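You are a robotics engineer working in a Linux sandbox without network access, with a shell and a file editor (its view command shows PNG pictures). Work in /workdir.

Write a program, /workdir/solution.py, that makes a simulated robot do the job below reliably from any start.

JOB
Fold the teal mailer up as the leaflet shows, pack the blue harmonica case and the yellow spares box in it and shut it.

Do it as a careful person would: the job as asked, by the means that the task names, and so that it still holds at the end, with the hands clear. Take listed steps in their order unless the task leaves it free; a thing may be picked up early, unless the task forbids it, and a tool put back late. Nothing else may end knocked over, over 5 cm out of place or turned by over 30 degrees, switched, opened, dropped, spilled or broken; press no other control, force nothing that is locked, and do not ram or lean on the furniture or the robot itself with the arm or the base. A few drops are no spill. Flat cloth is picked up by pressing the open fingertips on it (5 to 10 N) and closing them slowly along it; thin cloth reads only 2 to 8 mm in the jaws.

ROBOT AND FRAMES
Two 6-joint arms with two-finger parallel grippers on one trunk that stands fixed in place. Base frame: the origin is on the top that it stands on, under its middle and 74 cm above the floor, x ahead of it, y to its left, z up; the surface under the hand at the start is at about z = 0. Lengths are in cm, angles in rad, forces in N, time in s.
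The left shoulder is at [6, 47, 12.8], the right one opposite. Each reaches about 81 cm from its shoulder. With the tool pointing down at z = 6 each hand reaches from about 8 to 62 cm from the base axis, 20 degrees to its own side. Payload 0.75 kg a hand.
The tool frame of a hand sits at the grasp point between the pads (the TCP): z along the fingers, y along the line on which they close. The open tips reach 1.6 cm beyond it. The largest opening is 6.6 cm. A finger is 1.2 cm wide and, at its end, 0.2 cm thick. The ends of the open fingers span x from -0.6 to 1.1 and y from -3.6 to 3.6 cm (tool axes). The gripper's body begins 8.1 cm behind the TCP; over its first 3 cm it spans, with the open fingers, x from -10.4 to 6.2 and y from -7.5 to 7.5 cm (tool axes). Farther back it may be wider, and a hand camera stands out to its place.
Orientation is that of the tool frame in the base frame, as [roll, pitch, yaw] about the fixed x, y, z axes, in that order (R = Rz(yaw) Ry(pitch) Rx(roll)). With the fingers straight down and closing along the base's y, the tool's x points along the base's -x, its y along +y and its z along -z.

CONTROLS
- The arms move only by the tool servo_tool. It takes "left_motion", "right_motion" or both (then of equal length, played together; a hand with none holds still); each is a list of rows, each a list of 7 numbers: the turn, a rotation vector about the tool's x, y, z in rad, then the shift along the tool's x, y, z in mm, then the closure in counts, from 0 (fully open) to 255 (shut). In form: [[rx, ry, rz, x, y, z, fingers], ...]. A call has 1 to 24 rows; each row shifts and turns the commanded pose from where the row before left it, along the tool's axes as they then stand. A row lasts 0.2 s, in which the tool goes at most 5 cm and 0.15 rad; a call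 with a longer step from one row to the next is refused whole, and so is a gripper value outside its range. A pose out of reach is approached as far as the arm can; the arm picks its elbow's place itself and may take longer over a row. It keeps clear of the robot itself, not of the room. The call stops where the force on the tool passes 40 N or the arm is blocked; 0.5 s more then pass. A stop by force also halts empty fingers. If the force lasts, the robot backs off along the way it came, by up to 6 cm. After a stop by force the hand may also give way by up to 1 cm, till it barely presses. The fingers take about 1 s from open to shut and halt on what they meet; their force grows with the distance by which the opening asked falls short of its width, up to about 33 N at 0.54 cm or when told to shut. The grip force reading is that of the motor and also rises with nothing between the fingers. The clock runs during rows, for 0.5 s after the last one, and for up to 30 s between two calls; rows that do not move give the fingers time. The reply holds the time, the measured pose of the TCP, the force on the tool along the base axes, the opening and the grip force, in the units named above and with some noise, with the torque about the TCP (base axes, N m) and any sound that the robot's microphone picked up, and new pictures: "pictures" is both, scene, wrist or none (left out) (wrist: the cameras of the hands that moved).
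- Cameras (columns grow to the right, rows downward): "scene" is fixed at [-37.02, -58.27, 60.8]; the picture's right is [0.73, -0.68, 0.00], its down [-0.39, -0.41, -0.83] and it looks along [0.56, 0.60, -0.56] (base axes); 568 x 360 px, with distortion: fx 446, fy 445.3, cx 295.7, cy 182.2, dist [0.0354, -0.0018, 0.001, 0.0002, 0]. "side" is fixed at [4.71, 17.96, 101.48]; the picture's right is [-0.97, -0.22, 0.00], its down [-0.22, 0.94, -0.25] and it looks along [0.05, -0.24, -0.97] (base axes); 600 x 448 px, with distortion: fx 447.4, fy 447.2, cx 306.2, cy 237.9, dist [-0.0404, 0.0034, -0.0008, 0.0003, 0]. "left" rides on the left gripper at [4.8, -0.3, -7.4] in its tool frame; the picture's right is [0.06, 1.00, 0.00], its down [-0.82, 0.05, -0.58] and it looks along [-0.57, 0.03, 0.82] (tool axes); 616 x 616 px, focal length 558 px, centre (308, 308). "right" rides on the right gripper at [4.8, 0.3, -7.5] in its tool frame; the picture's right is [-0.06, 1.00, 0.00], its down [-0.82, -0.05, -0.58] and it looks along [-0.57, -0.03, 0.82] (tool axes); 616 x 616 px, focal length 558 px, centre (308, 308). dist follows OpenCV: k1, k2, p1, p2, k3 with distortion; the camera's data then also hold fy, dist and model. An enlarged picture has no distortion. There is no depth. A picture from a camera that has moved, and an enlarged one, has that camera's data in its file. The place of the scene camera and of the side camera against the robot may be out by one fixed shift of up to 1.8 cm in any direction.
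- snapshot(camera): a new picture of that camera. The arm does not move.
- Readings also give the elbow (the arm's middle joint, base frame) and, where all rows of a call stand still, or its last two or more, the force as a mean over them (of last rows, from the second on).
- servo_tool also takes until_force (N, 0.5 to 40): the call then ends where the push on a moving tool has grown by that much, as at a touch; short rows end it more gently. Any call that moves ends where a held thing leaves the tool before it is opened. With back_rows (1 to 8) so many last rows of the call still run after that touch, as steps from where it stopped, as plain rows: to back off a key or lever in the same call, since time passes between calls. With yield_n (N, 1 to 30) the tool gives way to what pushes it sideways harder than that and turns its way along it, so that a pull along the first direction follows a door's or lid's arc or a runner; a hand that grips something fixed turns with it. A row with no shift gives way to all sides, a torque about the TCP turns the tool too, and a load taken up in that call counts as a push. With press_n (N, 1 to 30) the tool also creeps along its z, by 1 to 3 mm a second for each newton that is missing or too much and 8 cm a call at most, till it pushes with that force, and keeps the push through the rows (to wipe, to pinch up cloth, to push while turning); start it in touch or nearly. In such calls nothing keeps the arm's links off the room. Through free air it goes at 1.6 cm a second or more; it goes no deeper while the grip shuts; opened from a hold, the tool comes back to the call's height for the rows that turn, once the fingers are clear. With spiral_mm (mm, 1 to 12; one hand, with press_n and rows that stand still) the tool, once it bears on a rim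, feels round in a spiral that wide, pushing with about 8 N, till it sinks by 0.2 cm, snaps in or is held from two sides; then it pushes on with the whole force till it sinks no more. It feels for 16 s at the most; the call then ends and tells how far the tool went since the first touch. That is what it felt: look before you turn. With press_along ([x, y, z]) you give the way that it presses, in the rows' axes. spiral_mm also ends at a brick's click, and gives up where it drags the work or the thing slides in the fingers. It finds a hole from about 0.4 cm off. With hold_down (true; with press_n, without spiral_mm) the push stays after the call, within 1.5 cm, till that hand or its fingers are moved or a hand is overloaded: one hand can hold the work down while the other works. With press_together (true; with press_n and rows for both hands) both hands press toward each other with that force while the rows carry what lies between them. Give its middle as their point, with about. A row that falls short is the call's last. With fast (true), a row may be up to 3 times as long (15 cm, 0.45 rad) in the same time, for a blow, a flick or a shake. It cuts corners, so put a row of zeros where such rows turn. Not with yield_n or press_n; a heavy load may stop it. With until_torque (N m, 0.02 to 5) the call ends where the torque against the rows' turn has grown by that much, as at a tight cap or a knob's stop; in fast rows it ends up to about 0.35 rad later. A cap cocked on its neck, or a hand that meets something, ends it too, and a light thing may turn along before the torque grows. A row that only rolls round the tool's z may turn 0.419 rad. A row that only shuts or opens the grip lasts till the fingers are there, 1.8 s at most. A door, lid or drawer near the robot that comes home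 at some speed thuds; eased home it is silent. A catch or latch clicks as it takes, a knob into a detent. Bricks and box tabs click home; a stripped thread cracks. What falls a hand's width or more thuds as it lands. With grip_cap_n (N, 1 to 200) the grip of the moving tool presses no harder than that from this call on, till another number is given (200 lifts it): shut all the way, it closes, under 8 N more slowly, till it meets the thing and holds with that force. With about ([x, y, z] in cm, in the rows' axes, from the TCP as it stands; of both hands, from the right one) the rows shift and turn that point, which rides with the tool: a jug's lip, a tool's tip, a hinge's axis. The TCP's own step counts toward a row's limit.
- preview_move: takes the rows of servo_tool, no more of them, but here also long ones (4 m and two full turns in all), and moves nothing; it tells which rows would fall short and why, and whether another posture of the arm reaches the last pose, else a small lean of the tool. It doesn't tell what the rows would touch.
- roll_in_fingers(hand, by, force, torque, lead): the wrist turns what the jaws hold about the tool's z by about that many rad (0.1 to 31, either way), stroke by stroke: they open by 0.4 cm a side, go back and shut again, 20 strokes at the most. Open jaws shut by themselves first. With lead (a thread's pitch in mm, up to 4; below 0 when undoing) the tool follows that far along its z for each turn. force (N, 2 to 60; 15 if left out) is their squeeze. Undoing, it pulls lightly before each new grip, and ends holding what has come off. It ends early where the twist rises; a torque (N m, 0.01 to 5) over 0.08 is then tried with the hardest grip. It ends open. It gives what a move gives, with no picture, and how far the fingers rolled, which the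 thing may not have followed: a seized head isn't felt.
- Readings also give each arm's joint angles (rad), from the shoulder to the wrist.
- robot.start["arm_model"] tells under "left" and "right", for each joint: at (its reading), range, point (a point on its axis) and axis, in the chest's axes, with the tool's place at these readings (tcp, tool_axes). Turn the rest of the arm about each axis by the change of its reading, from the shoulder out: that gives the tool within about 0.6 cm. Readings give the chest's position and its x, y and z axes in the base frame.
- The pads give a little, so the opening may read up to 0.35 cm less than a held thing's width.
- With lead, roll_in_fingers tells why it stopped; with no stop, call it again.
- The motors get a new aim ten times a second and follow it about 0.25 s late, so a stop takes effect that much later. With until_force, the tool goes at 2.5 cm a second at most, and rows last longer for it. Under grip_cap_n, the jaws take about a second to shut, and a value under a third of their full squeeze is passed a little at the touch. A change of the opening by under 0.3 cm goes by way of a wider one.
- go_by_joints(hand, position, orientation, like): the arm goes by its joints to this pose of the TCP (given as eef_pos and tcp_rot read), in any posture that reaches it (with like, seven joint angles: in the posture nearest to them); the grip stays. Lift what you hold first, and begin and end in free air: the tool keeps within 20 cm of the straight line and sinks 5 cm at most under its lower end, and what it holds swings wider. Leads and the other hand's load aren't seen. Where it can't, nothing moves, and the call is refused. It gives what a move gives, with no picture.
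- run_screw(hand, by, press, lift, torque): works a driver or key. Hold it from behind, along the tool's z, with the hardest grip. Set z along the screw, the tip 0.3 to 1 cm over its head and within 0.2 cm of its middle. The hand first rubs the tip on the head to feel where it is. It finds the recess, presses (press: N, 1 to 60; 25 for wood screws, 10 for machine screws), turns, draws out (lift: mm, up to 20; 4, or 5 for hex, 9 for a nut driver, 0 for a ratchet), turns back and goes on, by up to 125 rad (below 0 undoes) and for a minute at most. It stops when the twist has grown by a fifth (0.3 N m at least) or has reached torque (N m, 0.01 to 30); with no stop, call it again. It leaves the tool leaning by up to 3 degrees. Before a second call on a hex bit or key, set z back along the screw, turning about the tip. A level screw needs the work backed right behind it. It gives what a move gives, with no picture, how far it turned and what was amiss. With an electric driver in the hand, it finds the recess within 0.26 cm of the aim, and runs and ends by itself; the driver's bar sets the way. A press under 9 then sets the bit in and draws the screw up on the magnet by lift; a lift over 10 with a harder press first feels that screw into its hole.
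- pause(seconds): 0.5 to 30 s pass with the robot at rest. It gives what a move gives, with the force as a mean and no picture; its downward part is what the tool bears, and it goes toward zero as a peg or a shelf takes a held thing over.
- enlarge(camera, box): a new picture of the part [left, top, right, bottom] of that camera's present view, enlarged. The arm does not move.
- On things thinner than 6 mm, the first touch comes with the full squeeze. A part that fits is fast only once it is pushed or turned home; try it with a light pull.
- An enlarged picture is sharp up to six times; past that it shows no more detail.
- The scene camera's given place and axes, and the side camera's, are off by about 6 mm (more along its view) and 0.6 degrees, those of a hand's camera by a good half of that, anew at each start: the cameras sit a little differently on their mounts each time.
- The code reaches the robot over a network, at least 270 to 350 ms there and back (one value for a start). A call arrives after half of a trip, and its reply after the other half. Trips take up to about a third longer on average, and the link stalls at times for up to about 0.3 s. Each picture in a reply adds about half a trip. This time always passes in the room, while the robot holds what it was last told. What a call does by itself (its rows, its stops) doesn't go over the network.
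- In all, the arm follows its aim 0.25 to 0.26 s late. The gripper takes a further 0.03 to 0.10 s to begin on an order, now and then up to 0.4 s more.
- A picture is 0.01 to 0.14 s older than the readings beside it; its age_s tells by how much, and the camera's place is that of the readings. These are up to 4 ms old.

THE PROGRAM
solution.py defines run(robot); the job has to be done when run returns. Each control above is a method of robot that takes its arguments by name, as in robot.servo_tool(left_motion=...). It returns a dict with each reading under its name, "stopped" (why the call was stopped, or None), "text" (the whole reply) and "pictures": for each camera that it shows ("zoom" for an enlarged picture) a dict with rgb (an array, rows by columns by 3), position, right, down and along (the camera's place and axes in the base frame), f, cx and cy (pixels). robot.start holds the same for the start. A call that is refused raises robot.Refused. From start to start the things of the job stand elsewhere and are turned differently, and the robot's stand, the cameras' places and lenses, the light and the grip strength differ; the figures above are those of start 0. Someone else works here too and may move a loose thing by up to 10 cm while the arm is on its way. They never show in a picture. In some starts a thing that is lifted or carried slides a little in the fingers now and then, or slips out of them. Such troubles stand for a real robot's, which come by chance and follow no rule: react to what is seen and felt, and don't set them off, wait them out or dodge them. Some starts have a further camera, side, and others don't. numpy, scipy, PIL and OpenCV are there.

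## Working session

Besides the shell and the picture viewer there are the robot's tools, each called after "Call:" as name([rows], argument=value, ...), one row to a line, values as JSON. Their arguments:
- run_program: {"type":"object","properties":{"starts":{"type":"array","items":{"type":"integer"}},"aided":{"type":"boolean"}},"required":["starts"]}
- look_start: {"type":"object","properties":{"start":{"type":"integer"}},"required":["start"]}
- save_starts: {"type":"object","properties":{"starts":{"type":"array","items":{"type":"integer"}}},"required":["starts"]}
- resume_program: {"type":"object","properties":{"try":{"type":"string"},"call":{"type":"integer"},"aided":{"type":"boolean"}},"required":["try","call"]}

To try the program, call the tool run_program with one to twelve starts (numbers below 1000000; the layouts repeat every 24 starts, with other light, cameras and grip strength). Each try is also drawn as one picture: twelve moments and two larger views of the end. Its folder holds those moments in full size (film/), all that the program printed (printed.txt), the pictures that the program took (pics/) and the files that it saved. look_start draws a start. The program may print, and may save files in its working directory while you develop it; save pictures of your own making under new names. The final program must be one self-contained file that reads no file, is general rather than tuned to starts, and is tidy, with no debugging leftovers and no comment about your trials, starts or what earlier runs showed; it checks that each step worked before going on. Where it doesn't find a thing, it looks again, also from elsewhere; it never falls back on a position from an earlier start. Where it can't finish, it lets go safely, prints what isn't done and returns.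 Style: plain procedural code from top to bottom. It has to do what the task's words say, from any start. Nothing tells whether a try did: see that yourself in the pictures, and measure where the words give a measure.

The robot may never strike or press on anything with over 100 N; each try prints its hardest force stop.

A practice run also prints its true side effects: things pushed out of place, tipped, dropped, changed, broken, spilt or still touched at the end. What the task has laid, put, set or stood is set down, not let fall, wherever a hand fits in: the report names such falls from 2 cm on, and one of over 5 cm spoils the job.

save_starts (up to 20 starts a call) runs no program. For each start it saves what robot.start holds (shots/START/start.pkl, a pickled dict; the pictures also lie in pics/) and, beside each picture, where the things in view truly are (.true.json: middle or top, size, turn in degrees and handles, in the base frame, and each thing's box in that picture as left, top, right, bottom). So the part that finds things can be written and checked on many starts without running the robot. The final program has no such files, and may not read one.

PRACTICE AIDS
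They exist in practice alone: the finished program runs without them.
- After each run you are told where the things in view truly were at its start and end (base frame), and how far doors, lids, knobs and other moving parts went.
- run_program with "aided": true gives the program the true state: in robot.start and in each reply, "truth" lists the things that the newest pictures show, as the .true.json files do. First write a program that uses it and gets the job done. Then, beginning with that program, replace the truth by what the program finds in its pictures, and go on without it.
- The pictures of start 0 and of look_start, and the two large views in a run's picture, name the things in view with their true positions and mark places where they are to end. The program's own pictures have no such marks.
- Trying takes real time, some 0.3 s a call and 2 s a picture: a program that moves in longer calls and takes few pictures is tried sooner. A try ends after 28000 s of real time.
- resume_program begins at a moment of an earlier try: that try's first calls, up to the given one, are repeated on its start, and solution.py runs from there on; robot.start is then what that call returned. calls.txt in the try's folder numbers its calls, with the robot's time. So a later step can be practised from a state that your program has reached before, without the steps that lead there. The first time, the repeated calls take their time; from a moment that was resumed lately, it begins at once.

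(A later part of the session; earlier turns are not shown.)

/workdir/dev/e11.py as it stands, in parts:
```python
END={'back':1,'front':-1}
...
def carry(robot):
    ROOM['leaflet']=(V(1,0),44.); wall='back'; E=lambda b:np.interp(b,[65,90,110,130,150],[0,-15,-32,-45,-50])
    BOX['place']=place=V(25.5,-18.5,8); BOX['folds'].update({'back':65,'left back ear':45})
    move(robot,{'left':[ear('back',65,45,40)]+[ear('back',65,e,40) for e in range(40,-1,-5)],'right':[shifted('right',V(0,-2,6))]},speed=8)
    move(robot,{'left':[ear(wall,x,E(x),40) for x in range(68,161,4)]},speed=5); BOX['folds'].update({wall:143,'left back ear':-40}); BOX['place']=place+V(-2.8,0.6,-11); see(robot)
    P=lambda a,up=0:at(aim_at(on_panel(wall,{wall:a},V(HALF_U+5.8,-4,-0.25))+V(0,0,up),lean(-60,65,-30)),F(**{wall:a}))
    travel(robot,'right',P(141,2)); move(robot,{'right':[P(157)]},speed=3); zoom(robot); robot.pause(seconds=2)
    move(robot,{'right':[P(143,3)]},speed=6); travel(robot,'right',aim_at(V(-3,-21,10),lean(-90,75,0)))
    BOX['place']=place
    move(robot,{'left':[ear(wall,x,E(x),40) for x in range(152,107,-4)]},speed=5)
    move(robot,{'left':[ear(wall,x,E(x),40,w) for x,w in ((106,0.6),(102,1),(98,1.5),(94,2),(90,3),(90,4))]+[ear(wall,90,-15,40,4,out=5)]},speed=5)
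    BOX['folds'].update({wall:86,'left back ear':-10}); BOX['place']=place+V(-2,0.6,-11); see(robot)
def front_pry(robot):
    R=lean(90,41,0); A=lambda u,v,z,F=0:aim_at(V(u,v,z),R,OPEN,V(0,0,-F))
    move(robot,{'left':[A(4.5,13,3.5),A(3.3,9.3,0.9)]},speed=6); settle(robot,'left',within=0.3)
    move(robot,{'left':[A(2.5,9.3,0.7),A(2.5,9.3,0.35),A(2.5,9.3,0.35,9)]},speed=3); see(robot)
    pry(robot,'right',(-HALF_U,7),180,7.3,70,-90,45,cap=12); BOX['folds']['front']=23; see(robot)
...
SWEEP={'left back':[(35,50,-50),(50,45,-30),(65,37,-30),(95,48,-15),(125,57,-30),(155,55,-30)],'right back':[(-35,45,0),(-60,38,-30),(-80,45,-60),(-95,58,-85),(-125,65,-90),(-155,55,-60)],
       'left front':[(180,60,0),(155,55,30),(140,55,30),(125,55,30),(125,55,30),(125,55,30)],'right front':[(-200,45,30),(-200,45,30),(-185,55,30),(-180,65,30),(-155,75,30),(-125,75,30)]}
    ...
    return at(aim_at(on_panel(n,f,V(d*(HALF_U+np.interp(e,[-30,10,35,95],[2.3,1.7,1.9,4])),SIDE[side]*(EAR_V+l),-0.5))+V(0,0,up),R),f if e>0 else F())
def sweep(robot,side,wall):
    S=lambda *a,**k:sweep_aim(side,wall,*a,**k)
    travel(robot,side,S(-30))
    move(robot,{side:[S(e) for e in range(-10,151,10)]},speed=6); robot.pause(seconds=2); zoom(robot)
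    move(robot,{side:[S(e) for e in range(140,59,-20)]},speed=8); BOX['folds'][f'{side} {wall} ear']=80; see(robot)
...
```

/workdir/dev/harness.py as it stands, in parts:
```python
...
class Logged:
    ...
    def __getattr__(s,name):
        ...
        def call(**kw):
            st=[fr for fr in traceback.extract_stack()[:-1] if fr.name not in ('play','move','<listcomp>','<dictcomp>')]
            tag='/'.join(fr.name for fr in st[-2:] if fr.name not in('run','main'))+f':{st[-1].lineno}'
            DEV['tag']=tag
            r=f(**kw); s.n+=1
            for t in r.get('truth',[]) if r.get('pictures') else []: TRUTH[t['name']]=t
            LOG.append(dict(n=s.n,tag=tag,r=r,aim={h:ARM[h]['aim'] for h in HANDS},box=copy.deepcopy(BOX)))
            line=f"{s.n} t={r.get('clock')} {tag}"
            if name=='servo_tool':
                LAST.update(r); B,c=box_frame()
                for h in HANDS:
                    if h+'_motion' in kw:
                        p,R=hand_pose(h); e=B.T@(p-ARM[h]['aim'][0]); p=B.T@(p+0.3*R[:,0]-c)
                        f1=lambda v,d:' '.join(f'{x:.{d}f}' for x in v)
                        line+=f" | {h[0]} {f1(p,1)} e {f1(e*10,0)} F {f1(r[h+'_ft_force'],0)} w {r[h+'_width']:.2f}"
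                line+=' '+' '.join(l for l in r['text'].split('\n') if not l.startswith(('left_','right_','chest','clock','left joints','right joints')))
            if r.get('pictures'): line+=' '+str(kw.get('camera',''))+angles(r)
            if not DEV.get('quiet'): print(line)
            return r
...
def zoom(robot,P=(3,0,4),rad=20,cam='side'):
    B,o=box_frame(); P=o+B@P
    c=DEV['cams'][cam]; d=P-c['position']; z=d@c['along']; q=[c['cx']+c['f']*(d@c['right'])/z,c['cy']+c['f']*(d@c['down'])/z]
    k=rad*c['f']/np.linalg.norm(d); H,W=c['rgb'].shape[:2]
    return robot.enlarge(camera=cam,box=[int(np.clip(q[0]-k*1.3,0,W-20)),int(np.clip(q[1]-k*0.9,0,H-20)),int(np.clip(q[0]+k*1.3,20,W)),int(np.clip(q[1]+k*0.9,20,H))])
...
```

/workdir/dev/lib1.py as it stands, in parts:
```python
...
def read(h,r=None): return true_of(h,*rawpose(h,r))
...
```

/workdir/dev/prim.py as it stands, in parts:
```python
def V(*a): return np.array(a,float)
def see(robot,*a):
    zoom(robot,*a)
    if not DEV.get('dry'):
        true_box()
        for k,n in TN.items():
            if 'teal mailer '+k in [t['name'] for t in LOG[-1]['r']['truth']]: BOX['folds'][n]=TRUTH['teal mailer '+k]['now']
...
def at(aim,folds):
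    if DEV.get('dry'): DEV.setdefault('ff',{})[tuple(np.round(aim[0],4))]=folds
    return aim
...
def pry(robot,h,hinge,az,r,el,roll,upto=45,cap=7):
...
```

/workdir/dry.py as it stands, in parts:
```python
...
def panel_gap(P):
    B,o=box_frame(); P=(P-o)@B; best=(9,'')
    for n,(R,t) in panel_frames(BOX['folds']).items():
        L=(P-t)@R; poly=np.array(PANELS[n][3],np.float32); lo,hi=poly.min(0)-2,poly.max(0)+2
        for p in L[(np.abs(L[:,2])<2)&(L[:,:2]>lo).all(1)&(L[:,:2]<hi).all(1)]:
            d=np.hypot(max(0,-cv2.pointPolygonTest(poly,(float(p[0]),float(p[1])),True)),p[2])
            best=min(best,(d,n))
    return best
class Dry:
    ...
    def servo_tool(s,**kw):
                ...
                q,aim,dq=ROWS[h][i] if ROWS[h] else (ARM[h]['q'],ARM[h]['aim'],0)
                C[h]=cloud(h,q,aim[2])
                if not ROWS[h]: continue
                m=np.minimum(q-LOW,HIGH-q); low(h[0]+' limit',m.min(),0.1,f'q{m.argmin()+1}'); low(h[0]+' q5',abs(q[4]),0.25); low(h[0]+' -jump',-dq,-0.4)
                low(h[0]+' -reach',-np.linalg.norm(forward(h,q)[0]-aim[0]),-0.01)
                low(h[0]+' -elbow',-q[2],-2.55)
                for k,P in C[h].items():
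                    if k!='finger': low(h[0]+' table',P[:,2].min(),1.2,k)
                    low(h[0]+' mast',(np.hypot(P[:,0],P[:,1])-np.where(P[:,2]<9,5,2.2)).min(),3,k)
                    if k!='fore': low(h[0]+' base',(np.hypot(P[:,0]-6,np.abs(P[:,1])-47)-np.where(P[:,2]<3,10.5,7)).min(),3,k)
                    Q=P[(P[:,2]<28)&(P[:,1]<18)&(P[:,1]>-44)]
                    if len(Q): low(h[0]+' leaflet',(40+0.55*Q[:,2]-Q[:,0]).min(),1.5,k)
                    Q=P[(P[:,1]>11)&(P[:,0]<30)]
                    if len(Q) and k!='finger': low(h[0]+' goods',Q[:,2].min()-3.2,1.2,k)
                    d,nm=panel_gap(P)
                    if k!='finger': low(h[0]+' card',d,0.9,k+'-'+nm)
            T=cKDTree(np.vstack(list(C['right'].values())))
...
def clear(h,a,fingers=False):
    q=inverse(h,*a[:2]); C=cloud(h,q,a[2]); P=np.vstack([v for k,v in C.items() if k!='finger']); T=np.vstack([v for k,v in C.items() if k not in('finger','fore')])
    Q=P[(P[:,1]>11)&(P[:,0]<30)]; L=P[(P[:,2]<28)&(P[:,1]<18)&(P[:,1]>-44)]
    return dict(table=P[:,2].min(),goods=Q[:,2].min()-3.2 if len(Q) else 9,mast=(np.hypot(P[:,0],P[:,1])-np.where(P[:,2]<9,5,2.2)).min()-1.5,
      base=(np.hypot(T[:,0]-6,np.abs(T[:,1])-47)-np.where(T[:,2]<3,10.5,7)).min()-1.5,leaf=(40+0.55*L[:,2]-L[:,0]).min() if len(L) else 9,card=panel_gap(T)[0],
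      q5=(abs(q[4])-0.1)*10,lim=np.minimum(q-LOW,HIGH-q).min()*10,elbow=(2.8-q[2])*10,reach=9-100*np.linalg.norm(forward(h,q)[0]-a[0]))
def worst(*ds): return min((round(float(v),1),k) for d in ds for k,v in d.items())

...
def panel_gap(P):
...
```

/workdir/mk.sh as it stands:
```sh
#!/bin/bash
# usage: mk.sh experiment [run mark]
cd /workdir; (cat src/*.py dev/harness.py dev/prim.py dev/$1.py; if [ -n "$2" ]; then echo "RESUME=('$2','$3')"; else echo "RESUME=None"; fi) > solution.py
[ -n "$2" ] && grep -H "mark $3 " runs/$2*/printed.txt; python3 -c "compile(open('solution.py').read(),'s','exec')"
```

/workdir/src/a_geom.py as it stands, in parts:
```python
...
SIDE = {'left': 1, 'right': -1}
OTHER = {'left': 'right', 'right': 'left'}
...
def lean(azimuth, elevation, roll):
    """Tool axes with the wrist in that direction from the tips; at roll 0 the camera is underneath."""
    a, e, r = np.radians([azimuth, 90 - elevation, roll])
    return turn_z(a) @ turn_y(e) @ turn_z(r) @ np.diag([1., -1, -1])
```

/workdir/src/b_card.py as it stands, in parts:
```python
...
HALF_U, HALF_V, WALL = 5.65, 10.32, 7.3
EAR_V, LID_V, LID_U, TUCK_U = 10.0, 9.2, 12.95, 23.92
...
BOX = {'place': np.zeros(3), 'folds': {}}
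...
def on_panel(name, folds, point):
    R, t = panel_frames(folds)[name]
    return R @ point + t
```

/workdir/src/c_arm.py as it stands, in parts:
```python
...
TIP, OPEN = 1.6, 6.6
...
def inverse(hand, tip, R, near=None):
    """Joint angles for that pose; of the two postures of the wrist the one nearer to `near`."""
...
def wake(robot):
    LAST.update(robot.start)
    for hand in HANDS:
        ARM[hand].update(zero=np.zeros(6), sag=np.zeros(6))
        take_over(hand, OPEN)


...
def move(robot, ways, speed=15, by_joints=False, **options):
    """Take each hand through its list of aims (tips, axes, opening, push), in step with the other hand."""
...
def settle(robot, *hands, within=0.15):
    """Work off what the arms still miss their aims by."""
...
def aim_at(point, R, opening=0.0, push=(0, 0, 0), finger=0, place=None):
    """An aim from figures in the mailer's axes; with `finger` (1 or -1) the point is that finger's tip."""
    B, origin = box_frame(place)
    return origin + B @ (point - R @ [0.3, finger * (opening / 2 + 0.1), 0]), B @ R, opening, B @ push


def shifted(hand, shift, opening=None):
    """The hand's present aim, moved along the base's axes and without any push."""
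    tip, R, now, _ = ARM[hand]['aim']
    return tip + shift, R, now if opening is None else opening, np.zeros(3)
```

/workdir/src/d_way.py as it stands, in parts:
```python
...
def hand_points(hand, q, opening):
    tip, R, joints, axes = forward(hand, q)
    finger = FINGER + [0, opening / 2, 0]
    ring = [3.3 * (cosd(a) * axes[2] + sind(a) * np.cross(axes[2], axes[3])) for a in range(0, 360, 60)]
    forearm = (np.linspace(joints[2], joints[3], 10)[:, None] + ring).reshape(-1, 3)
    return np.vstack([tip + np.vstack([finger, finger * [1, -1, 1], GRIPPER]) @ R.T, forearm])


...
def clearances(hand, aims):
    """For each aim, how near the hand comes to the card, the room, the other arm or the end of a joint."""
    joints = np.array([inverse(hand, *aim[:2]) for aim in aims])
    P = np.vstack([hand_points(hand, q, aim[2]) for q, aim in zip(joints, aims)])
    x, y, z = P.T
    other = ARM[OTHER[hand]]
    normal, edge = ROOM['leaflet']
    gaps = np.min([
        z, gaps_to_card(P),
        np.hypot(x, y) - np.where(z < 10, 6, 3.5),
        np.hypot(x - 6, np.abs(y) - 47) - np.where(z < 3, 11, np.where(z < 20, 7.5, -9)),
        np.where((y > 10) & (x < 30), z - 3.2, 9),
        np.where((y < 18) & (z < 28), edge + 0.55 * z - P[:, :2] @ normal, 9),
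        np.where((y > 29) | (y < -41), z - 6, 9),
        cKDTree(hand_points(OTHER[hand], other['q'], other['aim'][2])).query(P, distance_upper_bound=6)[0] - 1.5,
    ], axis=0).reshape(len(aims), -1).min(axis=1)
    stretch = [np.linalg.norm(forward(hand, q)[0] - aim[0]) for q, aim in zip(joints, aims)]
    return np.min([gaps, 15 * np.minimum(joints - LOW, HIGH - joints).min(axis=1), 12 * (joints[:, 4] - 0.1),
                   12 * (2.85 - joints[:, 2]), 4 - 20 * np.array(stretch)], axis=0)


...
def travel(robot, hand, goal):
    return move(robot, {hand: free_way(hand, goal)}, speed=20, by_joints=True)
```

View /workdir/v/side0.png

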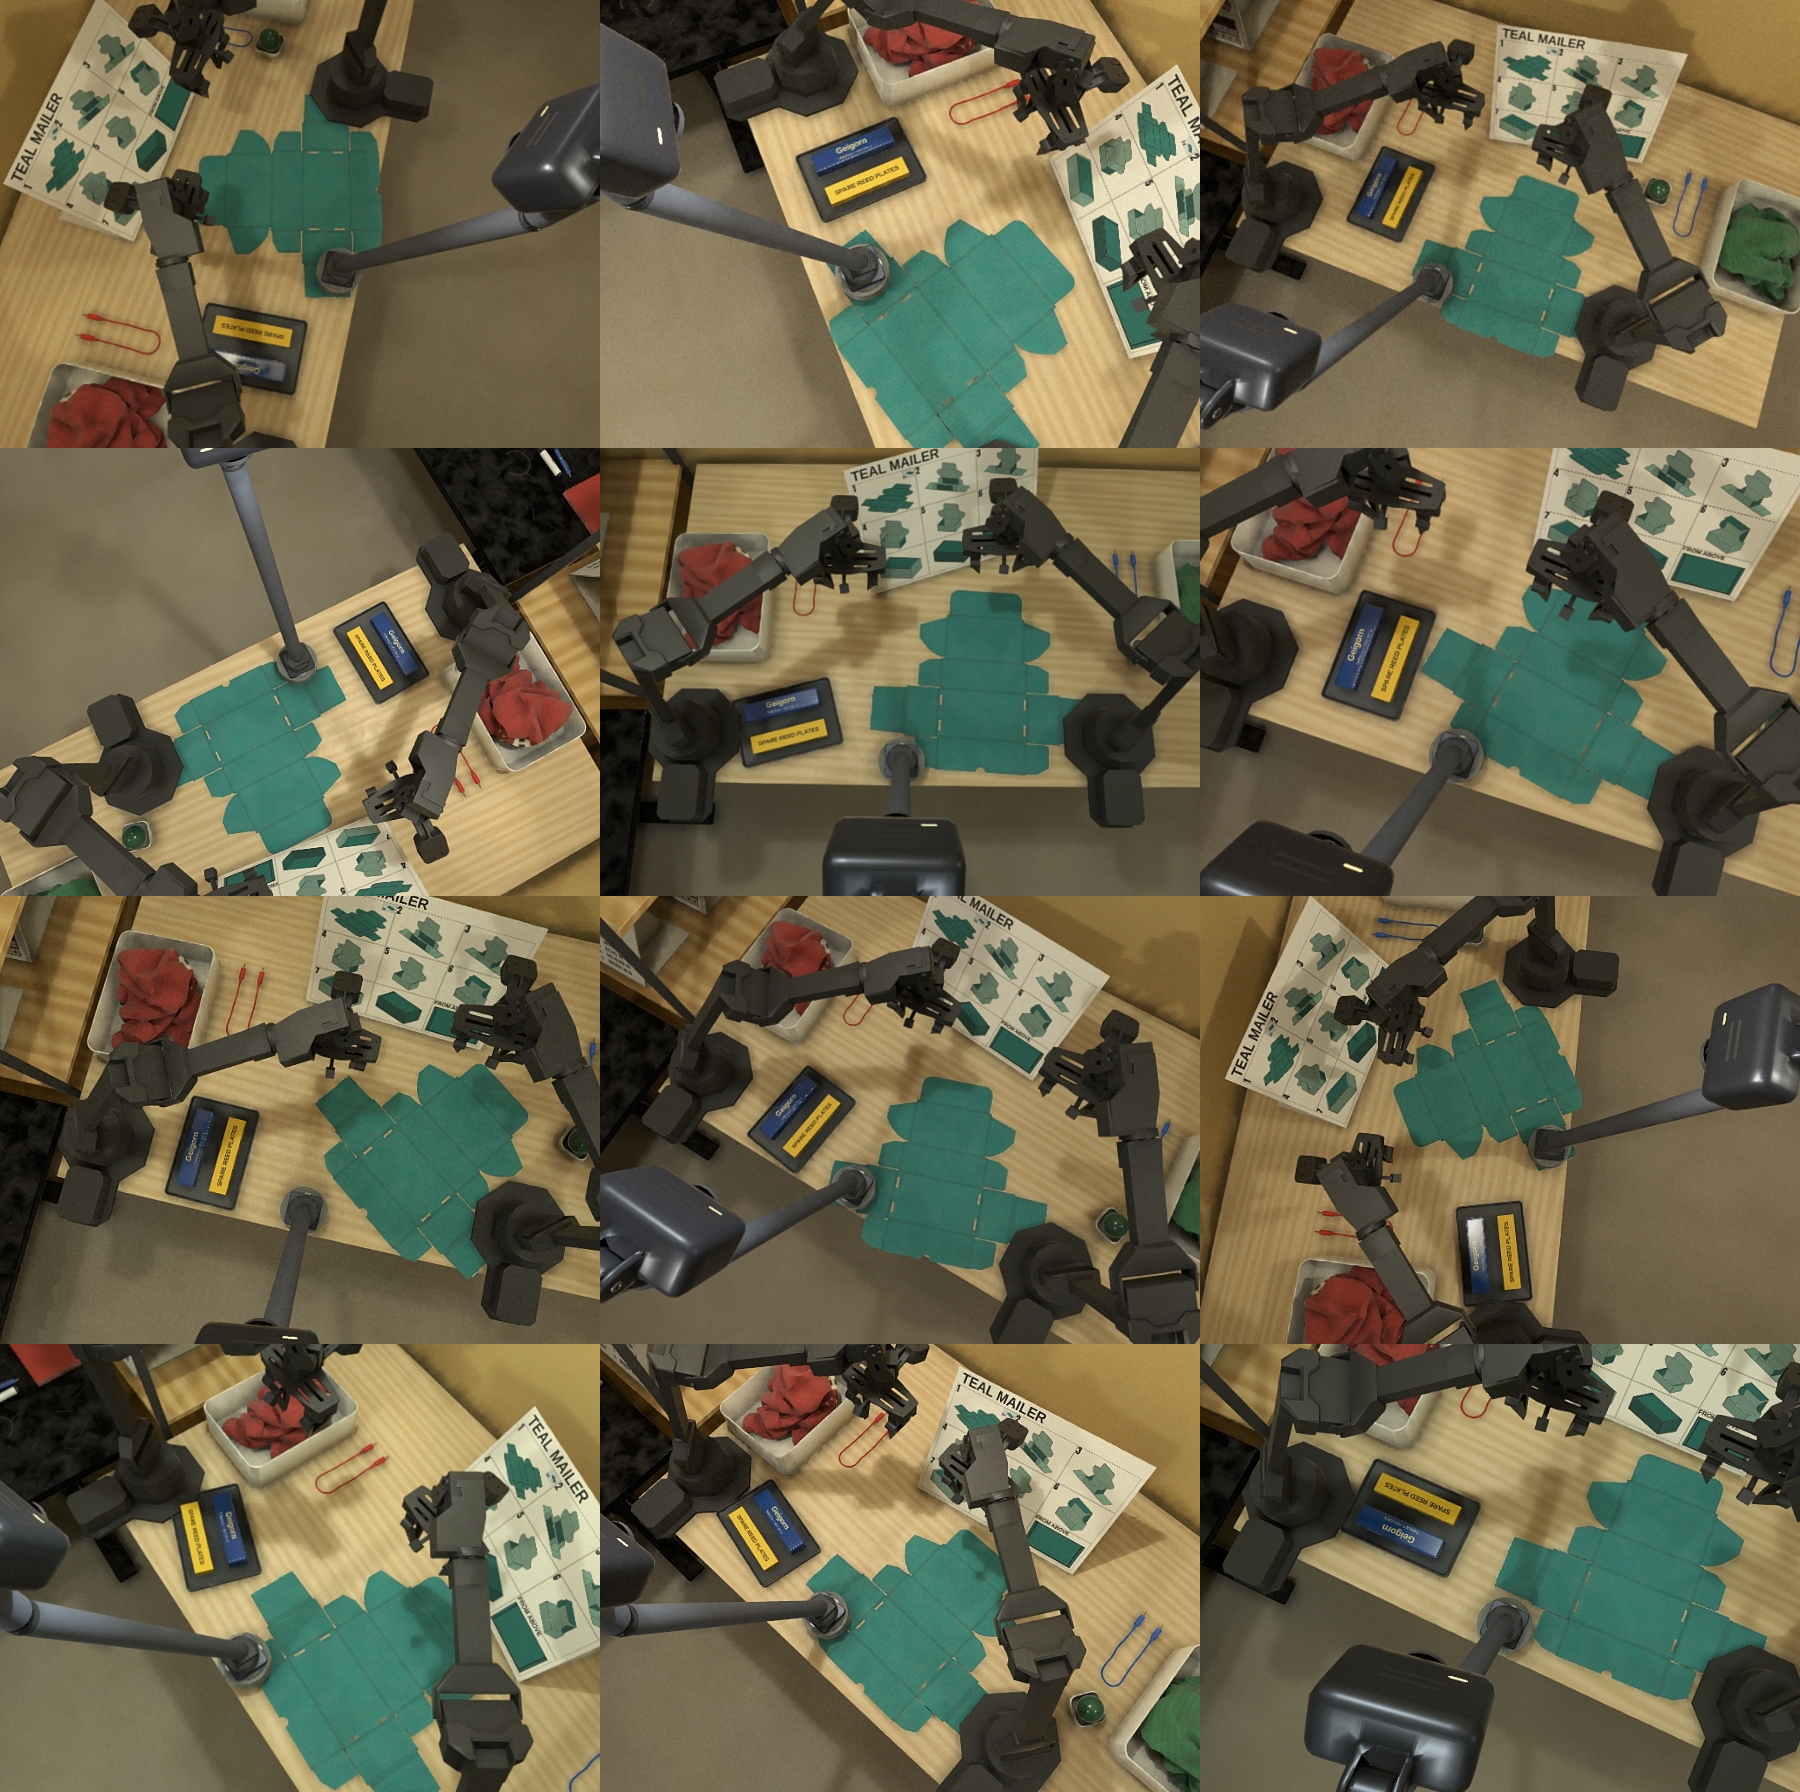

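```bash
cd /workdir && cat > /tmp/s.py <<'E'
import json,glob,numpy as np,pickle
def cam(n,k): return pickle.load(open(f'shots/{n}/start.pkl','rb'))['pictures'][k]
def ray(c,p): d=np.array(c['along'])+np.array(c['right'])*(p[0]-c['cx'])/c['f']+np.array(c['down'])*(p[1]-c['cy'])/c['f']; return d/np.linalg.norm(d)
N=[]
for n,k,a,b in ((0,'scene',(226,195),(118,10)),(0,'side',(352,270),(520,222)),(1,'side',(250,258),(40,180)),(3,'side',(294,198),(252,20)),(4,'side',(303,322),(300,365)),(9,'side',(225,312),(50,303)),(8,'side',(365,246),(530,140))):
    c=cam(n,k); nn=np.cross(ray(c,a),ray(c,b)); nn/=np.linalg.norm(nn); N.append([*nn,nn@c['position']]); print(n,k,c['position'])
N=np.array(N)
for z in (5,10,20,30,50):
    print(z,np.linalg.lstsq(N[:,:2],N[:,3]-z*N[:,2],rcond=None)[:2])
for n in range(24):
    T={}
    for f in glob.glob(f'shots/{n}/pics/*.true.json'):
        d=json.load(open(f)); d=d if isinstance(d,list) else d.get('things',d.get('truth'))
        for t in d:
            if 'centre' in t: T[t['name']]=t
    g=lambda k:(*T[k]['centre'][:2],T[k].get('yaw')) if k in T else None
    L=g('mailer leaflet'); a=np.radians(L[2]+90); nn=np.array([np.cos(a),np.sin(a)]); t=np.array([-nn[1],nn[0]]); e=np.array(L[:2])-9.65*nn
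    print(n,(e+21*t).round(),(e-21*t).round(),g('goods tray'),[(k[:9],v['centre'][:2]) for k,v in T.items() if -60<v['centre'][1]<-35 and 'teal' not in k and v['centre'][0]<60],np.round(cam(n,'scene')['position']))
E
python3 - < /tmp/s.py
```

```text
0 scene [-37.02 -58.27  60.8 ]
0 side [  4.71  17.96 101.48]
1 side [ -1.29 -24.5   98.15]
3 side [ 20.18  -8.34 103.18]
4 side [ -7.06  -0.4  105.23]
9 side [ -3.95 -25.42  99.32]
8 side [  7.78  16.16 104.99]
5 (array([0.56750847, 0.26109062]), array([7.30162945]))
10 (array([-0.90160062,  0.17109189]), array([4.2196524]))
20 (array([-3.83981881, -0.00890558]), array([1.63954735]))
30 (array([-6.77803701, -0.18890305]), array([3.83790769]))
50 (array([-12.65447339,  -0.54889798]), array([22.57002456]))
0 [47.  4.] [ 44. -38.] (15.3, 20.4, -88.0) [] [-37. -58.  61.]
1 [44.  7.] [ 38. -34.] None [] [-32. -62.  58.]
2 [42.  2.] [ 50. -40.] (18.1, 20.1, -91.0) [] [-38.  55. 114.]
3 [42.  2.] [ 38. -40.] None [] [-29. -37.  86.]
4 [41.  7.] [ 54. -32.] None [] [ -5. -59.  80.]Traceback (most recent call last):
  File "<stdin>", line 17, in <module>
TypeError: 'NoneType' object is not subscriptable
```

```bash
cd /workdir && sed -i 's/np.hypot(x, y) - np.where(z < 10, 6, 3.5),/np.hypot(x + 0.27 * np.maximum(z - 8, 0), y) - np.where(z < 10, 6, 3.5),/' src/d_way.py && sed -i 's/np.hypot(P\[:,0\],P\[:,1\])-np.where/np.hypot(P[:,0]+0.27*np.maximum(P[:,2]-8,0),P[:,1])-np.where/g' dry.py && cat > /tmp/s.py <<'E'
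import json,glob,numpy as np,pickle
def cam(n,k): return pickle.load(open(f'shots/{n}/start.pkl','rb'))['pictures'][k]
for n in range(24):
    T={}
    for f in glob.glob(f'shots/{n}/pics/*.true.json'):
        d=json.load(open(f)); d=d if isinstance(d,list) else d.get('things',d.get('truth'))
        for t in d:
            if 'centre' in t: T[t['name']]=t
    g=lambda k:(*T[k]['centre'][:2],T[k].get('yaw')) if k in T else None
    L=g('mailer leaflet') or (0,0,0); a=np.radians(L[2]+90); nn=np.array([np.cos(a),np.sin(a)]); t=np.array([-nn[1],nn[0]]); e=np.array(L[:2])-9.65*nn
    c=cam(n,'scene')
    print(n,*(((e+21*t).round(),(e-21*t).round()) if L[0] else ()),g('blue harmonica case'),g('yellow spares box'),np.round(c['position']),round(c['f']),c['rgb'].shape[:2])
E
python3 - < /tmp/s.py
```

```text
0 [47.  4.] [ 44. -38.] (15.1, 24.0, 2.0) (15.4, 16.8, 2.0) [-37. -58.  61.] 446 (360, 568)
1 [44.  7.] [ 38. -34.] (7.8, 24.4, 1.0) (7.9, 17.2, 1.0) [-32. -62.  58.] 439 (360, 568)
2 [42.  2.] [ 50. -40.] (18.2, 23.7, -1.0) (18.0, 16.5, -1.0) [-38.  55. 114.] 487 (360, 568)
3 [42.  2.] [ 38. -40.] (6.7, 24.2, 3.0) (7.0, 17.0, 3.0) [-29. -37.  86.] 445 (360, 568)
4 [41.  7.] [ 54. -32.] (12.3, 27.1, -75.0) (5.3, 25.2, -75.0) [ -5. -59.  80.] 411 (360, 568)
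5 (14.0, 24.6, 0.0) (14.0, 17.4, 0.0) [-48.  53. 104.] 487 (360, 568)
6 [47. 10.] [ 45. -32.] (8.1, 26.2, -1.0) (7.9, 19.0, -1.0) [-40. -60.  71.] 458 (360, 568)
7 [49. 18.] [ 45. -24.] (8.1, 23.8, -7.0) (7.3, 16.6, -7.0) [-43. -46.  64.] 442 (360, 568)
8 [50.  1.] [ 42. -40.] (13.8, 27.0, -78.0) (6.8, 25.4, -78.0) [-28. -95.  83.] 487 (360, 568)
9 [52.  7.] [ 41. -34.] (12.8, 26.3, -109.0) (6.0, 28.7, -109.0) [-8. 53. 89.] 404 (360, 568)
10 [37.  6.] [ 44. -35.] (8.7, 24.0, -103.0) (1.6, 25.6, -103.0) [-47.  41.  76.] 428 (360, 568)
11 [46. 12.] [ 46. -30.] (7.7, 25.2, 91.0) (14.9, 25.3, 91.0) [-29. -60.  62.] 443 (360, 568)
12 (13.0, 24.1, 1.0) (13.1, 16.9, 1.0) [-40.  43. 116.] 487 (360, 568)
13 [39. 14.] [ 51. -27.] (12.1, 22.8, -104.0) (5.1, 24.6, -104.0) [ 43. -73.  62.] 382 (360, 568)
14 [44.  7.] [ 46. -35.] (14.8, 24.6, 1.0) (15.0, 17.4, 1.0) [-7. 46. 85.] 406 (360, 568)
15 [43.  6.] [ 50. -35.] (7.5, 22.0, -180.0) (7.5, 29.2, -180.0) [ -9. -51.  85.] 404 (360, 568)
16 [49. 11.] [ 43. -31.] (13.3, 24.4, -1.0) (13.1, 17.2, -1.0) [-24. -52.  82.] 476 (360, 568)
17 [41. 11.] [ 50. -30.] (10.7, 24.2, 2.0) (11.0, 17.0, 2.0) [-60.  53.  87.] 487 (360, 568)
18 [47. 12.] [ 45. -30.] (16.6, 15.4, 172.0) (17.6, 22.6, 172.0) [-34. -56. 106.] 487 (360, 568)
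19 [45.  2.] [ 46. -40.] (8.4, 33.5, 5.0) (9.0, 26.3, 5.0) [-30.  49.  82.] 372 (360, 568)
20 [43.  8.] [ 39. -34.] (4.7, 17.6, -180.0) (4.6, 24.8, -180.0) [-21.  80. 102.] 487 (360, 568)
21 [42.  8.] [ 51. -32.] (8.6, 22.3, 177.0) (9.0, 29.5, 177.0) [-36.  40.  75.] 416 (360, 568)
22 (6.5, 27.7, -61.0) (0.1, 24.3, -61.0) [-10. -66.  90.] 395 (360, 568)
23 [47. -1.] [ 45. -43.] (9.5, 24.9, -83.0) (2.3, 23.9, -83.0) [ 63. -54.  82.] 304 (360, 568)
```

```bash
cd /workdir && cat >> dry.py <<'E'

def finger_cloud(a,s0=2.5):
    F=[]
    for s in np.arange(s0,9,0.8):
        x0,x1=np.interp(s,[0,6.7,9],[-.2,-2.6,-2.3]),np.interp(s,[0,6.7,9],[.85,2.8,2.3]); y=np.interp(s,[0,4,5.5,7],[.15,1.85,2.4,2.6])
        F+=[[x*(1 if yy==0 else 0.6),g*(a[2]/2+yy),-s] for g in (1,-1) for x in (x0,0,x1) for yy in (0,y)]
    return a[0]+np.array(F)@a[1].T
def full(h,a,folds,other=None,fing=0.9):
    keep=BOX['folds']; BOX['folds']=folds; d=clear(h,a)
    if fing is not None: d['fing']=panel_gap(finger_cloud(a))[0]+fing
    BOX['folds']=keep
    if other is not None: d['arms']=other.query(hand_points(h,inverse(h,*a[:2]),a[2])[::2],distance_upper_bound=8)[0].min()-1.5
    return d
def tree(h,a): return cKDTree(hand_points(h,inverse(h,*a[:2]),a[2]))
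def tune(h,make,x0,places,other=None,iters=300,sig=12,seed=0,fing=0.9,wj=1.0):
    """make(x) -> list of (aim, folds); other() -> aim of the other hand."""
    rng=np.random.default_rng(seed); T={}
    def cost(x,show=False):
        c=0
        for i,p in enumerate(places):
            BOX['place']=V(*p)
            if i not in T: T[i]=tree(OTHER[h],other()) if other else None
            A=make(x); Q=np.array([inverse(h,*a[:2]) for a,_ in A]); c+=wj*(np.abs(np.diff(Q,axis=0)).max(1)**2).sum()*len(A)/10 if len(A)>1 else 0
            D=[full(h,a,f,T[i],fing) for a,f in A]
            c+=np.mean([sum(30*np.exp(-2*max(v,-2))-min(v+2,0)*3000 for v in d.values()) for d in D])
            if show: print('  ',p,' '.join('%.1f%s'%worst(d) for d in D))
        if show: print('   q',*[np.degrees(q).round().astype(int) for q in Q[[0,len(Q)//2,-1]]])
        return c
    x=np.array(x0,float); c=cost(x)
    for k in range(iters):
        y=x+rng.normal(size=x.shape)*sig*(1-0.75*k/iters)*(rng.random(x.shape)<max(0.25,2/x.size))
        if x.ndim==2 and k%3==0: y=x+rng.normal(size=x.shape[1])*sig*(1-0.75*k/iters)*np.exp(-(np.arange(len(x))-rng.integers(len(x)))**2/2.)[:,None]
        d=cost(y)
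        if d<c: x,c=y,d
    x=(np.round(x/5)*5 if cost(np.round(x/5)*5)<1.15*c else np.round(x)).astype(int); print(round(c,1),x.tolist()); cost(x,True); return x
E
cat > /tmp/s.py <<'E'
from dry import *
wake(Dry(9))
E=[-30,5,40,75,110,150]
def mk(side,wall):
    d=1 if wall=='back' else -1; n=f'{side} {wall} ear'
    def make(x):
        out=[]
        for e in range(-30,151,15):
            f={'back':78,'front':80,'left back ear':75 if wall=='front' else -10,'left front ear':-10}; f[n]=e
            R=lean(*[np.interp(e,E,c) for c in x.T])
            a=aim_at(on_panel(n,f,V(d*(HALF_U+np.interp(e,[-30,35,95],[2,2,3.5])),SIDE[side]*(EAR_V+3.9),-0.5)),R); f[n]=max(e,-10); out.append((a,f))
        return out
    return make
import sys,time
P=[(23,-17,-8),(25.5,-18,3)]; other=lambda:aim_at(V(-0.8,-5,0.35),lean(-90,80,180),OPEN)
w=sys.argv[1]; t=time.time()
tune('left',mk('left',w),SWEEP['left '+w],P,other,iters=700); print(w,time.time()-t)
E
(python3 - back < /tmp/s.py > /tmp/o1 & python3 - front < /tmp/s.py > /tmp/o2; wait); cat /tmp/o1 /tmp/o2
```

```text
7.5 [[70, 45, -40], [90, 40, -15], [95, 45, 0], [95, 50, 20], [120, 50, 10], [140, 50, -10]]
   (23, -17, -8) 1.2fing 1.2fing 1.3fing 1.0fing 1.2fing 1.4fing 1.4fing 1.6fing 1.9card 2.1card 1.9card 2.1card 1.7card
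   (25.5, -18, 3) 1.2fing 1.2fing 1.3fing 1.0fing 1.2fing 1.4fing 1.4fing 1.6fing 1.9card 2.1card 1.9card 2.1card 1.7card
   q [  50   38   84   56   46 -134] [ 62  27  99  43  19 -45] [ 76  39  74 -38  41  53]
back 43.97406244277954
5.6 [[135, 65, 30], [130, 55, 35], [145, 50, 10], [130, 50, 35], [120, 50, 45], [120, 60, 55]]
   (23, -17, -8) 1.3fing 1.0fing 1.2fing 1.0fing 1.4fing 1.6fing 1.5fing 1.5fing 1.6fing 1.5fing 1.0fing 1.1fing 1.2fing
   (25.5, -18, 3) 1.3fing 1.0fing 1.2fing 1.0fing 1.4fing 1.6fing 1.5fing 1.5fing 1.6fing 1.5fing 1.0fing 1.1fing 1.2fing
   q [ 85  30  89 -24  45  88] [ 83  28  96 -49  35 103] [ 79  35  76 -16  42  87]
front 41.498685359954834
```

```bash
cd /workdir && cat > /tmp/s.py <<'E'
from dry import *
wake(Dry(9))
P=[(23,-17,-8),(25.5,-18,3)]; other=lambda:aim_at(V(-2.3,-5,0.35),lean(-90,80,180),0)
def mk(wall,h,v):
    def make(x):
        out=[]
        for a in (62,90):
            f={'back':78,'front':80,'left back ear':85,'left front ear':85,'left outer':58,'left top':25,'left inner':20}; f[wall]=a
            A=aim_at(on_panel(wall,f,V(END[wall]*(HALF_U+h),v,-0.45)),lean(*x)); f[wall]=max(a,72); out.append((A,f))
        return out
    return make
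tune('left',mk('back',11.5,10.5),(60,30,-60),P,other,iters=300)
tune('left',mk('front',6.3,7),(150,60,30),P,other,iters=300)
E
python3 - < /tmp/s.py
```

```text
4.8 [60, 40, -50]
   (23, -17, -8) 1.7leaf 1.1fing
   (25.5, -18, 3) 1.8fing 1.1fing
   q [  46   43   59   52   68 -137] [  51   35   71   53   62 -138] [  51   35   71   53   62 -138]
0.4 [169, 63, 39]
   (23, -17, -8) 2.6fing 2.7fing
   (25.5, -18, 3) 2.6fing 2.7fing
   q [ 89  51  43 -27  82 123] [ 86  50  42 -27  82 120] [ 86  50  42 -27  82 120]
```

```bash
cd /workdir && python3 - <<'E'
s=open('dev/e11.py').read()
a=s.index('SWEEP='); b=s.index('def sweep(')
s=s[:a]+'''SWEEP={'left back':[[70, 45, -40], [90, 40, -15], [95, 45, 0], [95, 50, 20], [120, 50, 10], [140, 50, -10]],
       'left front':[[135, 65, 30], [130, 55, 35], [145, 50, 10], [130, 50, 35], [120, 50, 45], [120, 60, 55]]}
def sweep_aim(side,wall,e,l=3.9,up=0):
    d=END[wall]; n=f'{side} {wall} ear'; f=dict(BOX['folds']); f[n]=e
    R=lean(*[np.interp(e,[-30,5,40,75,110,150],c) for c in zip(*SWEEP[f'{side} {wall}'])])
    return at(aim_at(on_panel(n,f,V(d*(HALF_U+np.interp(e,[-30,35,95],[2,2,3.5])),SIDE[side]*(EAR_V+l),-0.5))+V(0,0,up),R),f if e>0 else F())
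'''+s[b:s.index('STEPS=')]+'''def raise_side(robot):
    h='left'; s=1; R=lean(-90,80,180)
    travel(robot,h,aim_at(V(-1.5,s*23,8),lean(s*90,70,-s*90),OPEN))
    move(robot,{'right':[aim_at(V(-0.8,-5,1),R,OPEN)]+[aim_at(V(-0.8,-5,1),R,0)]*2+[aim_at(V(-2.3,-5,1),R),aim_at(V(-2.3,-5,0.35),R),aim_at(V(-2.3,-5,0.35),R,0,V(0,0,-11))]},speed=3); see(robot)
    pry(robot,h,(-1.5,s*18.3),s*90,7.1,70,-s*90,45); BOX['folds'][h+' inner']=21
    A=lambda v,z,el=55,w=0:aim_at(V(-1.5,s*v,z),lean(s*90,el,-s*90),w)
    move(robot,{h:[A(27,7,65,OPEN),A(27,5,60)]}); move(robot,{h:[A(26.2,1)]},speed=5); settle(robot,h,within=0.3); zoom(robot)
    move(robot,{h:[A(24.3,1.2),A(21.5,4.5),A(18.5,7),A(15,7.5)]},speed=6); zoom(robot)
    move(robot,{h:[A(12,6.6),A(9.3,6.2)]},speed=6); zoom(robot)
    move(robot,{h:[A(19,8)]},speed=8); BOX['folds'].update({h+' outer':58,h+' top':20}); see(robot)
def nudge(robot):
    def N(wall,a):
        h,v,R={'back':(11.5,10.5,lean(60,40,-50)),'front':(6.3,7,lean(165,63,40))}[wall]
        return at(aim_at(on_panel(wall,{wall:a},V(END[wall]*(HALF_U+h),v,-0.45)),R),F(**{wall:max(a,75)}))
    for wall in END:
        travel(robot,'left',N(wall,62)); move(robot,{'left':[N(wall,a) for a in (75,89)]},speed=4); zoom(robot); move(robot,{'left':[N(wall,70)]},speed=6); BOX['folds'][wall]=86
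    see(robot)
def roll(robot):
    h='left'; s=1
    def A(v,z,el,w=OPEN):
        R=lean(s*90,el,-s*90); return aim_at(V(-1.5,s*v,z),R,w,finger=np.sign(R[:,1]@V(0,s,0)))
    travel(robot,h,A(21,7,45)); BOX['folds'].update({h+' outer':90,h+' top':90,h+' inner':90})
    move(robot,{h:[A(16,4.5,45),A(13,5.3,45),A(10.6,5.6,45)]},speed=5); zoom(robot)
    move(robot,{h:[A(10.6,5.6,60),A(10.6,5.5,75),A(10.6,5,90)]},speed=3); zoom(robot)
    move(robot,{h:[A(10.6,4,90,6)]+[A(10.6,3.3,90,w) for w in (5.5,5,4.5,4,3.5,3,2.5)]},speed=2); zoom(robot)
    move(robot,{h:[A(10.6,3.3,90,w) for w in (2,1.5,1)]},speed=2); zoom(robot)
    move(robot,{h:[shifted(h,V(0,0,0),0)]*2}); zoom(robot)
    move(robot,{h:[shifted(h,V(0,0,0),4)]*2}); see(robot); zoom(robot,cam='scene')
STEPS=[setup,back_up,carry,front_pry,front_up,left_ears,raise_side,nudge,roll]
'''
s=s.replace("R=lean(90,41,0); A=","R=lean(92,38,0); A=").replace("9.3,0.9)","9.8,0.9)").replace("A(2.5,9.3,","A(2.5,9.8,").replace("aim_at(V(-3,-21,10),lean(-90,75,0))","aim_at(V(3,-20,10),lean(-80,75,0))")
open('dev/e11.py','w').write(s)
s=open('dev/harness.py').read()
s=s.replace("('left_','right_','chest','clock',","('left_','right_','chest','clock','stops so far',")
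open('dev/harness.py','w').write(s)
E
./mk.sh e11 && timeout 500 python3 dry.py 9 | cut -c1-200 | tail -32; ./mk.sh e11 016 back_up
```

```text
=== mark setup at call 7
t=26 pinch_ear/pry:489  arms 2.33 rail@19/19
t=28 pinch_ear/pry:492  arms 2.96 rail@1/2
t=35 back_up/pinch_ear:515  l q5 0.24 @6/17
t=43 back_up:520  l mast 2.58 cam@13/13
=== mark back_up at call 20
=== mark carry at call 32
t=72 front_pry:535  l card 0.76 block-left wing@7/9
t=74 front_pry:536  l table 1.06 cam@3/4
t=80 pry/travel:397  r base 0.65 rail@3/33
t=93 front_pry/pry:489  r limit 0.09 q6@19/19
=== mark front_pry at call 45
t=98 front_up/travel:397  r limit 0.10 q6@1/18
=== mark front_up at call 57
t=132 left_ears:560  r card 0.00 rail-lid@4/6
t=134 left_ears:561  r card 0.50 rail-lid@5/6
t=148 sweep/travel:397  l mast 2.74 cam@16/16
=== mark left_ears at call 75
t=166 raise_side:566  r card 0.55 rail-lid@1/10
t=182 raise_side:569  l limit -0.07 q6@5/5; l goods 1.03 rail@5/5
t=186 raise_side:570  l limit -0.02 q6@1/13; l goods 1.13 rail@1/13
=== mark raise_side at call 96
=== mark nudge at call 106
t=228 roll:586  l limit 0.09 q2@9/9; l -reach -0.80 @9/9; arms 2.73 rail@9/9
t=231 roll:587  l limit 0.07 q2@4/11; l -reach -0.64 @1/11; arms 1.49 rail@5/11
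=== mark roll at call 121
runs/016_start9/printed.txt:=== mark back_up at call 28
```

```bash
cd /workdir && python3 - <<'E'
s=open('dev/e11.py').read()
s=s.replace("A=lambda v,z,el=55,w=0:aim_at(V(-1.5,s*v,z),lean(s*90,el,-s*90),w)","A=lambda v,z,el=55,w=0,r=40:aim_at(V(-1.5,s*v,z),lean(s*90,el,-s*r),w)").replace("A(27,7,65,OPEN)","A(27,7,68,OPEN,90)")
s=s.replace("A(10.6,5.5,75),A(10.6,5,90)","A(10.6,5.2,72),A(10.6,4.3,78)").replace("[A(10.6,4,90,6)]+[A(10.6,3.3,90,w) for w in (5.5,5,4.5,4,3.5,3,2.5)]","[A(10.6,3.5,80,6)]+[A(10.6,3.3,94-2.4*w,w) for w in (5.5,5,4.5,4,3.5,3,2.5)]")
s=s.replace(",-5,",",-6.5,")
open('dev/e11.py','w').write(s)
E
grep -n "6.5" dev/e11.py | cut -c1-90; ./mk.sh e11 && timeout 500 python3 dry.py 9 | cut -c1-200 | tail -7; ./mk.sh e11 016 back_up
```

```text
25:    move(robot,{'left':[ear('back',b,55-b/6.5,40) for b in range(5,66,5)]},speed=4); BO
49:    move(robot,{'right':[P(a) for a in range(10,156,5)]},speed=6); robot.pause(seconds=
65:    travel(robot,'right',aim_at(V(-2.5,-6.5,9),R,2)); move(robot,{'right':[aim_at(V(-0.
66:    move(robot,{'right':[aim_at(V(-0.8,-6.5,1),R,OPEN)]*3+[aim_at(V(-0.8,-6.5,0.35),R,O
71:    move(robot,{'right':[aim_at(V(-0.8,-6.5,1),R,OPEN)]+[aim_at(V(-0.8,-6.5,1),R,0)]*2+
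90:    move(robot,{h:[A(16,4.5,45),A(13,5.3,45),A(10.6,5.6,45)]},speed=5); zoom(robot)
91:    move(robot,{h:[A(10.6,5.6,60),A(10.6,5.2,72),A(10.6,4.3,78)]},speed=3); zoom(robot)
t=134 left_ears:561  r card 0.50 rail-right wing@5/6
t=148 sweep/travel:397  l mast 2.74 cam@16/16
=== mark left_ears at call 75
t=166 raise_side:566  r card 0.55 rail-right wing@1/10
=== mark raise_side at call 96
=== mark nudge at call 106
=== mark roll at call 121
runs/016_start9/printed.txt:=== mark back_up at call 28
```

Call:
resume_program(try="016_start9", call=28, aided=true)

```text
start 9: the program ran to its end; ended at 162 s after 60 calls; force stops 0; side effects: harp mailer is still touched; harp mailer left back ear is still touched; picture: runs/027_start9/film.png
truly, at the start (base frame, cm): teal mailer middle [12.3, -14.1, 0.2], turned -93.0 degrees; blue harmonica case middle [12.8, 26.3, 1.8], turned -109.0 degrees; teal mailer inside top [12.7, -14.2, 0.3], turned -93.0 degrees; yellow spares box middle [6.0, 28.7, 1.3], turned -109.0 degrees; teal mailer left lid wing middle [31.2, -3.1, 0.2], turned to 0.0 degrees (shut 90.0, open 0.0); teal mailer lid middle [30.7, -15.0, 0.2], turned to -0.0 degrees (shut 90.0, open 0.0); teal mailer tuck flap middle [39.5, -15.5, 0.2], turned to -0.0 degrees (shut 90.0, open 0.0); teal mailer left back ear middle [22.0, -2.1, 0.2], turned to 0.0 degrees (shut 90.0, open 0.0); mailer leaflet middle [55.9, -16.1, 13.3], turned -106.0 degrees; teal mailer back wall middle [21.6, -14.6, 0.2], turned to -0.0 degrees (shut 90.0, open 0.0); teal mailer right lid wing middle [30.1, -26.9, 0.2], turned to 0.0 degrees (shut 90.0, open 0.0); teal mailer left outer wall middle [13.0, -0.2, 0.2], turned to -0.0 degrees (shut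 90.0, open 0.0); teal mailer right back ear middle [20.8, -27.1, 0.2], turned to 0.0 degrees (shut 90.0, open 0.0); teal mailer left wall top middle [13.2, 3.8, 0.2], turned to 0.0 degrees (shut 90.0, open 0.0); teal mailer left inner wall middle [13.4, 7.7, 0.2], turned to 0.0 degrees (shut 90.0, open 0.0); red patch lead middle [41.2, 24.2, 0.3]
truly, at the end (base frame, cm): teal mailer middle [19.8, -15.1, 0.2], turned -110.0 degrees; blue harmonica case middle [12.8, 26.3, 1.8], turned -109.0 degrees; teal mailer inside top [20.2, -15.2, 0.3], turned -110.0 degrees; yellow spares box middle [6.0, 28.7, 1.3], turned -109.0 degrees; teal mailer left back ear middle [29.6, -5.3, 3.7], turned to -3.9 degrees (shut 90.0, open 0.0); teal mailer left outer wall middle [24.5, -1.9, 0.2], turned to 0.1 degrees (shut 90.0, open 0.0); teal mailer left wall top middle [25.8, 1.9, 0.2], turned to 1.0 degrees (shut 90.0, open 0.0); teal mailer back wall middle [25.3, -17.0, 3.8], turned to 88.0 degrees (shut 90.0, open 0.0); teal mailer left lid wing middle [29.4, -5.8, 12.9], turned to 1.1 degrees (shut 90.0, open 0.0); teal mailer left inner wall middle [27.1, 5.6, 0.3], turned to 0.9 degrees (shut 90.0, open 0.0); teal mailer left front ear middle [15.4, -0.2, 0.2], turned to 1.2 degrees (shut 90.0, open 0.0); teal mailer lid middle [25.5, -17.1, 12.9], turned to 1.0 degrees (shut 90.0, open 0.0); teal mailer front wall middle [11.1, -12.0, 0.2], turned to 0.6 degrees (shut 90.0, open 0.0); teal mailer tuck flap middle [25.6, -17.1, 21.7], turned to -0.0 degrees (shut 90.0, open 0.0); teal mailer right back ear middle [21.7, -28.9, 3.6], turned to -15.4 degrees (shut 90.0, open 0.0); teal mailer right outer wall middle [15.1, -28.3, 0.2], turned to 0.1 degrees (shut 90.0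, open 0.0)
truly, parts that move: teal mailer left lid wing turns from 90 (shut) to 0 (open) degrees: 0 at the start, 0 to 5.2 on the way, 1.1 at the end; teal mailer lid turns from 90 (shut) to 0 (open) degrees: -0 at the start, -0 to 1.4 on the way, 1 at the end; teal mailer tuck flap turns from 90 (shut) to 0 (open) degrees: -0 at the start, -0 to -0 on the way, -0 at the end; teal mailer left back ear turns from 90 (shut) to 0 (open) degrees: 0 at the start, -44.5 to 44 on the way, -3.9 at the end; teal mailer back wall turns from 90 (shut) to 0 (open) degrees: -0 at the start, -0 to 149.7 on the way, 88 at the end; teal mailer right lid wing turns from 90 (shut) to 0 (open) degrees: 0 at the start, 0 to 0.2 on the way, 0.2 at the end; teal mailer left outer wall turns from 90 (shut) to 0 (open) degrees: -0 at the start, -0 to 3.6 on the way, 0.1 at the end; teal mailer right back ear turns from 90 (shut) to 0 (open) degrees: 0 at the start, -33.4 to 0.1 on the way, -15.4 at the end
```

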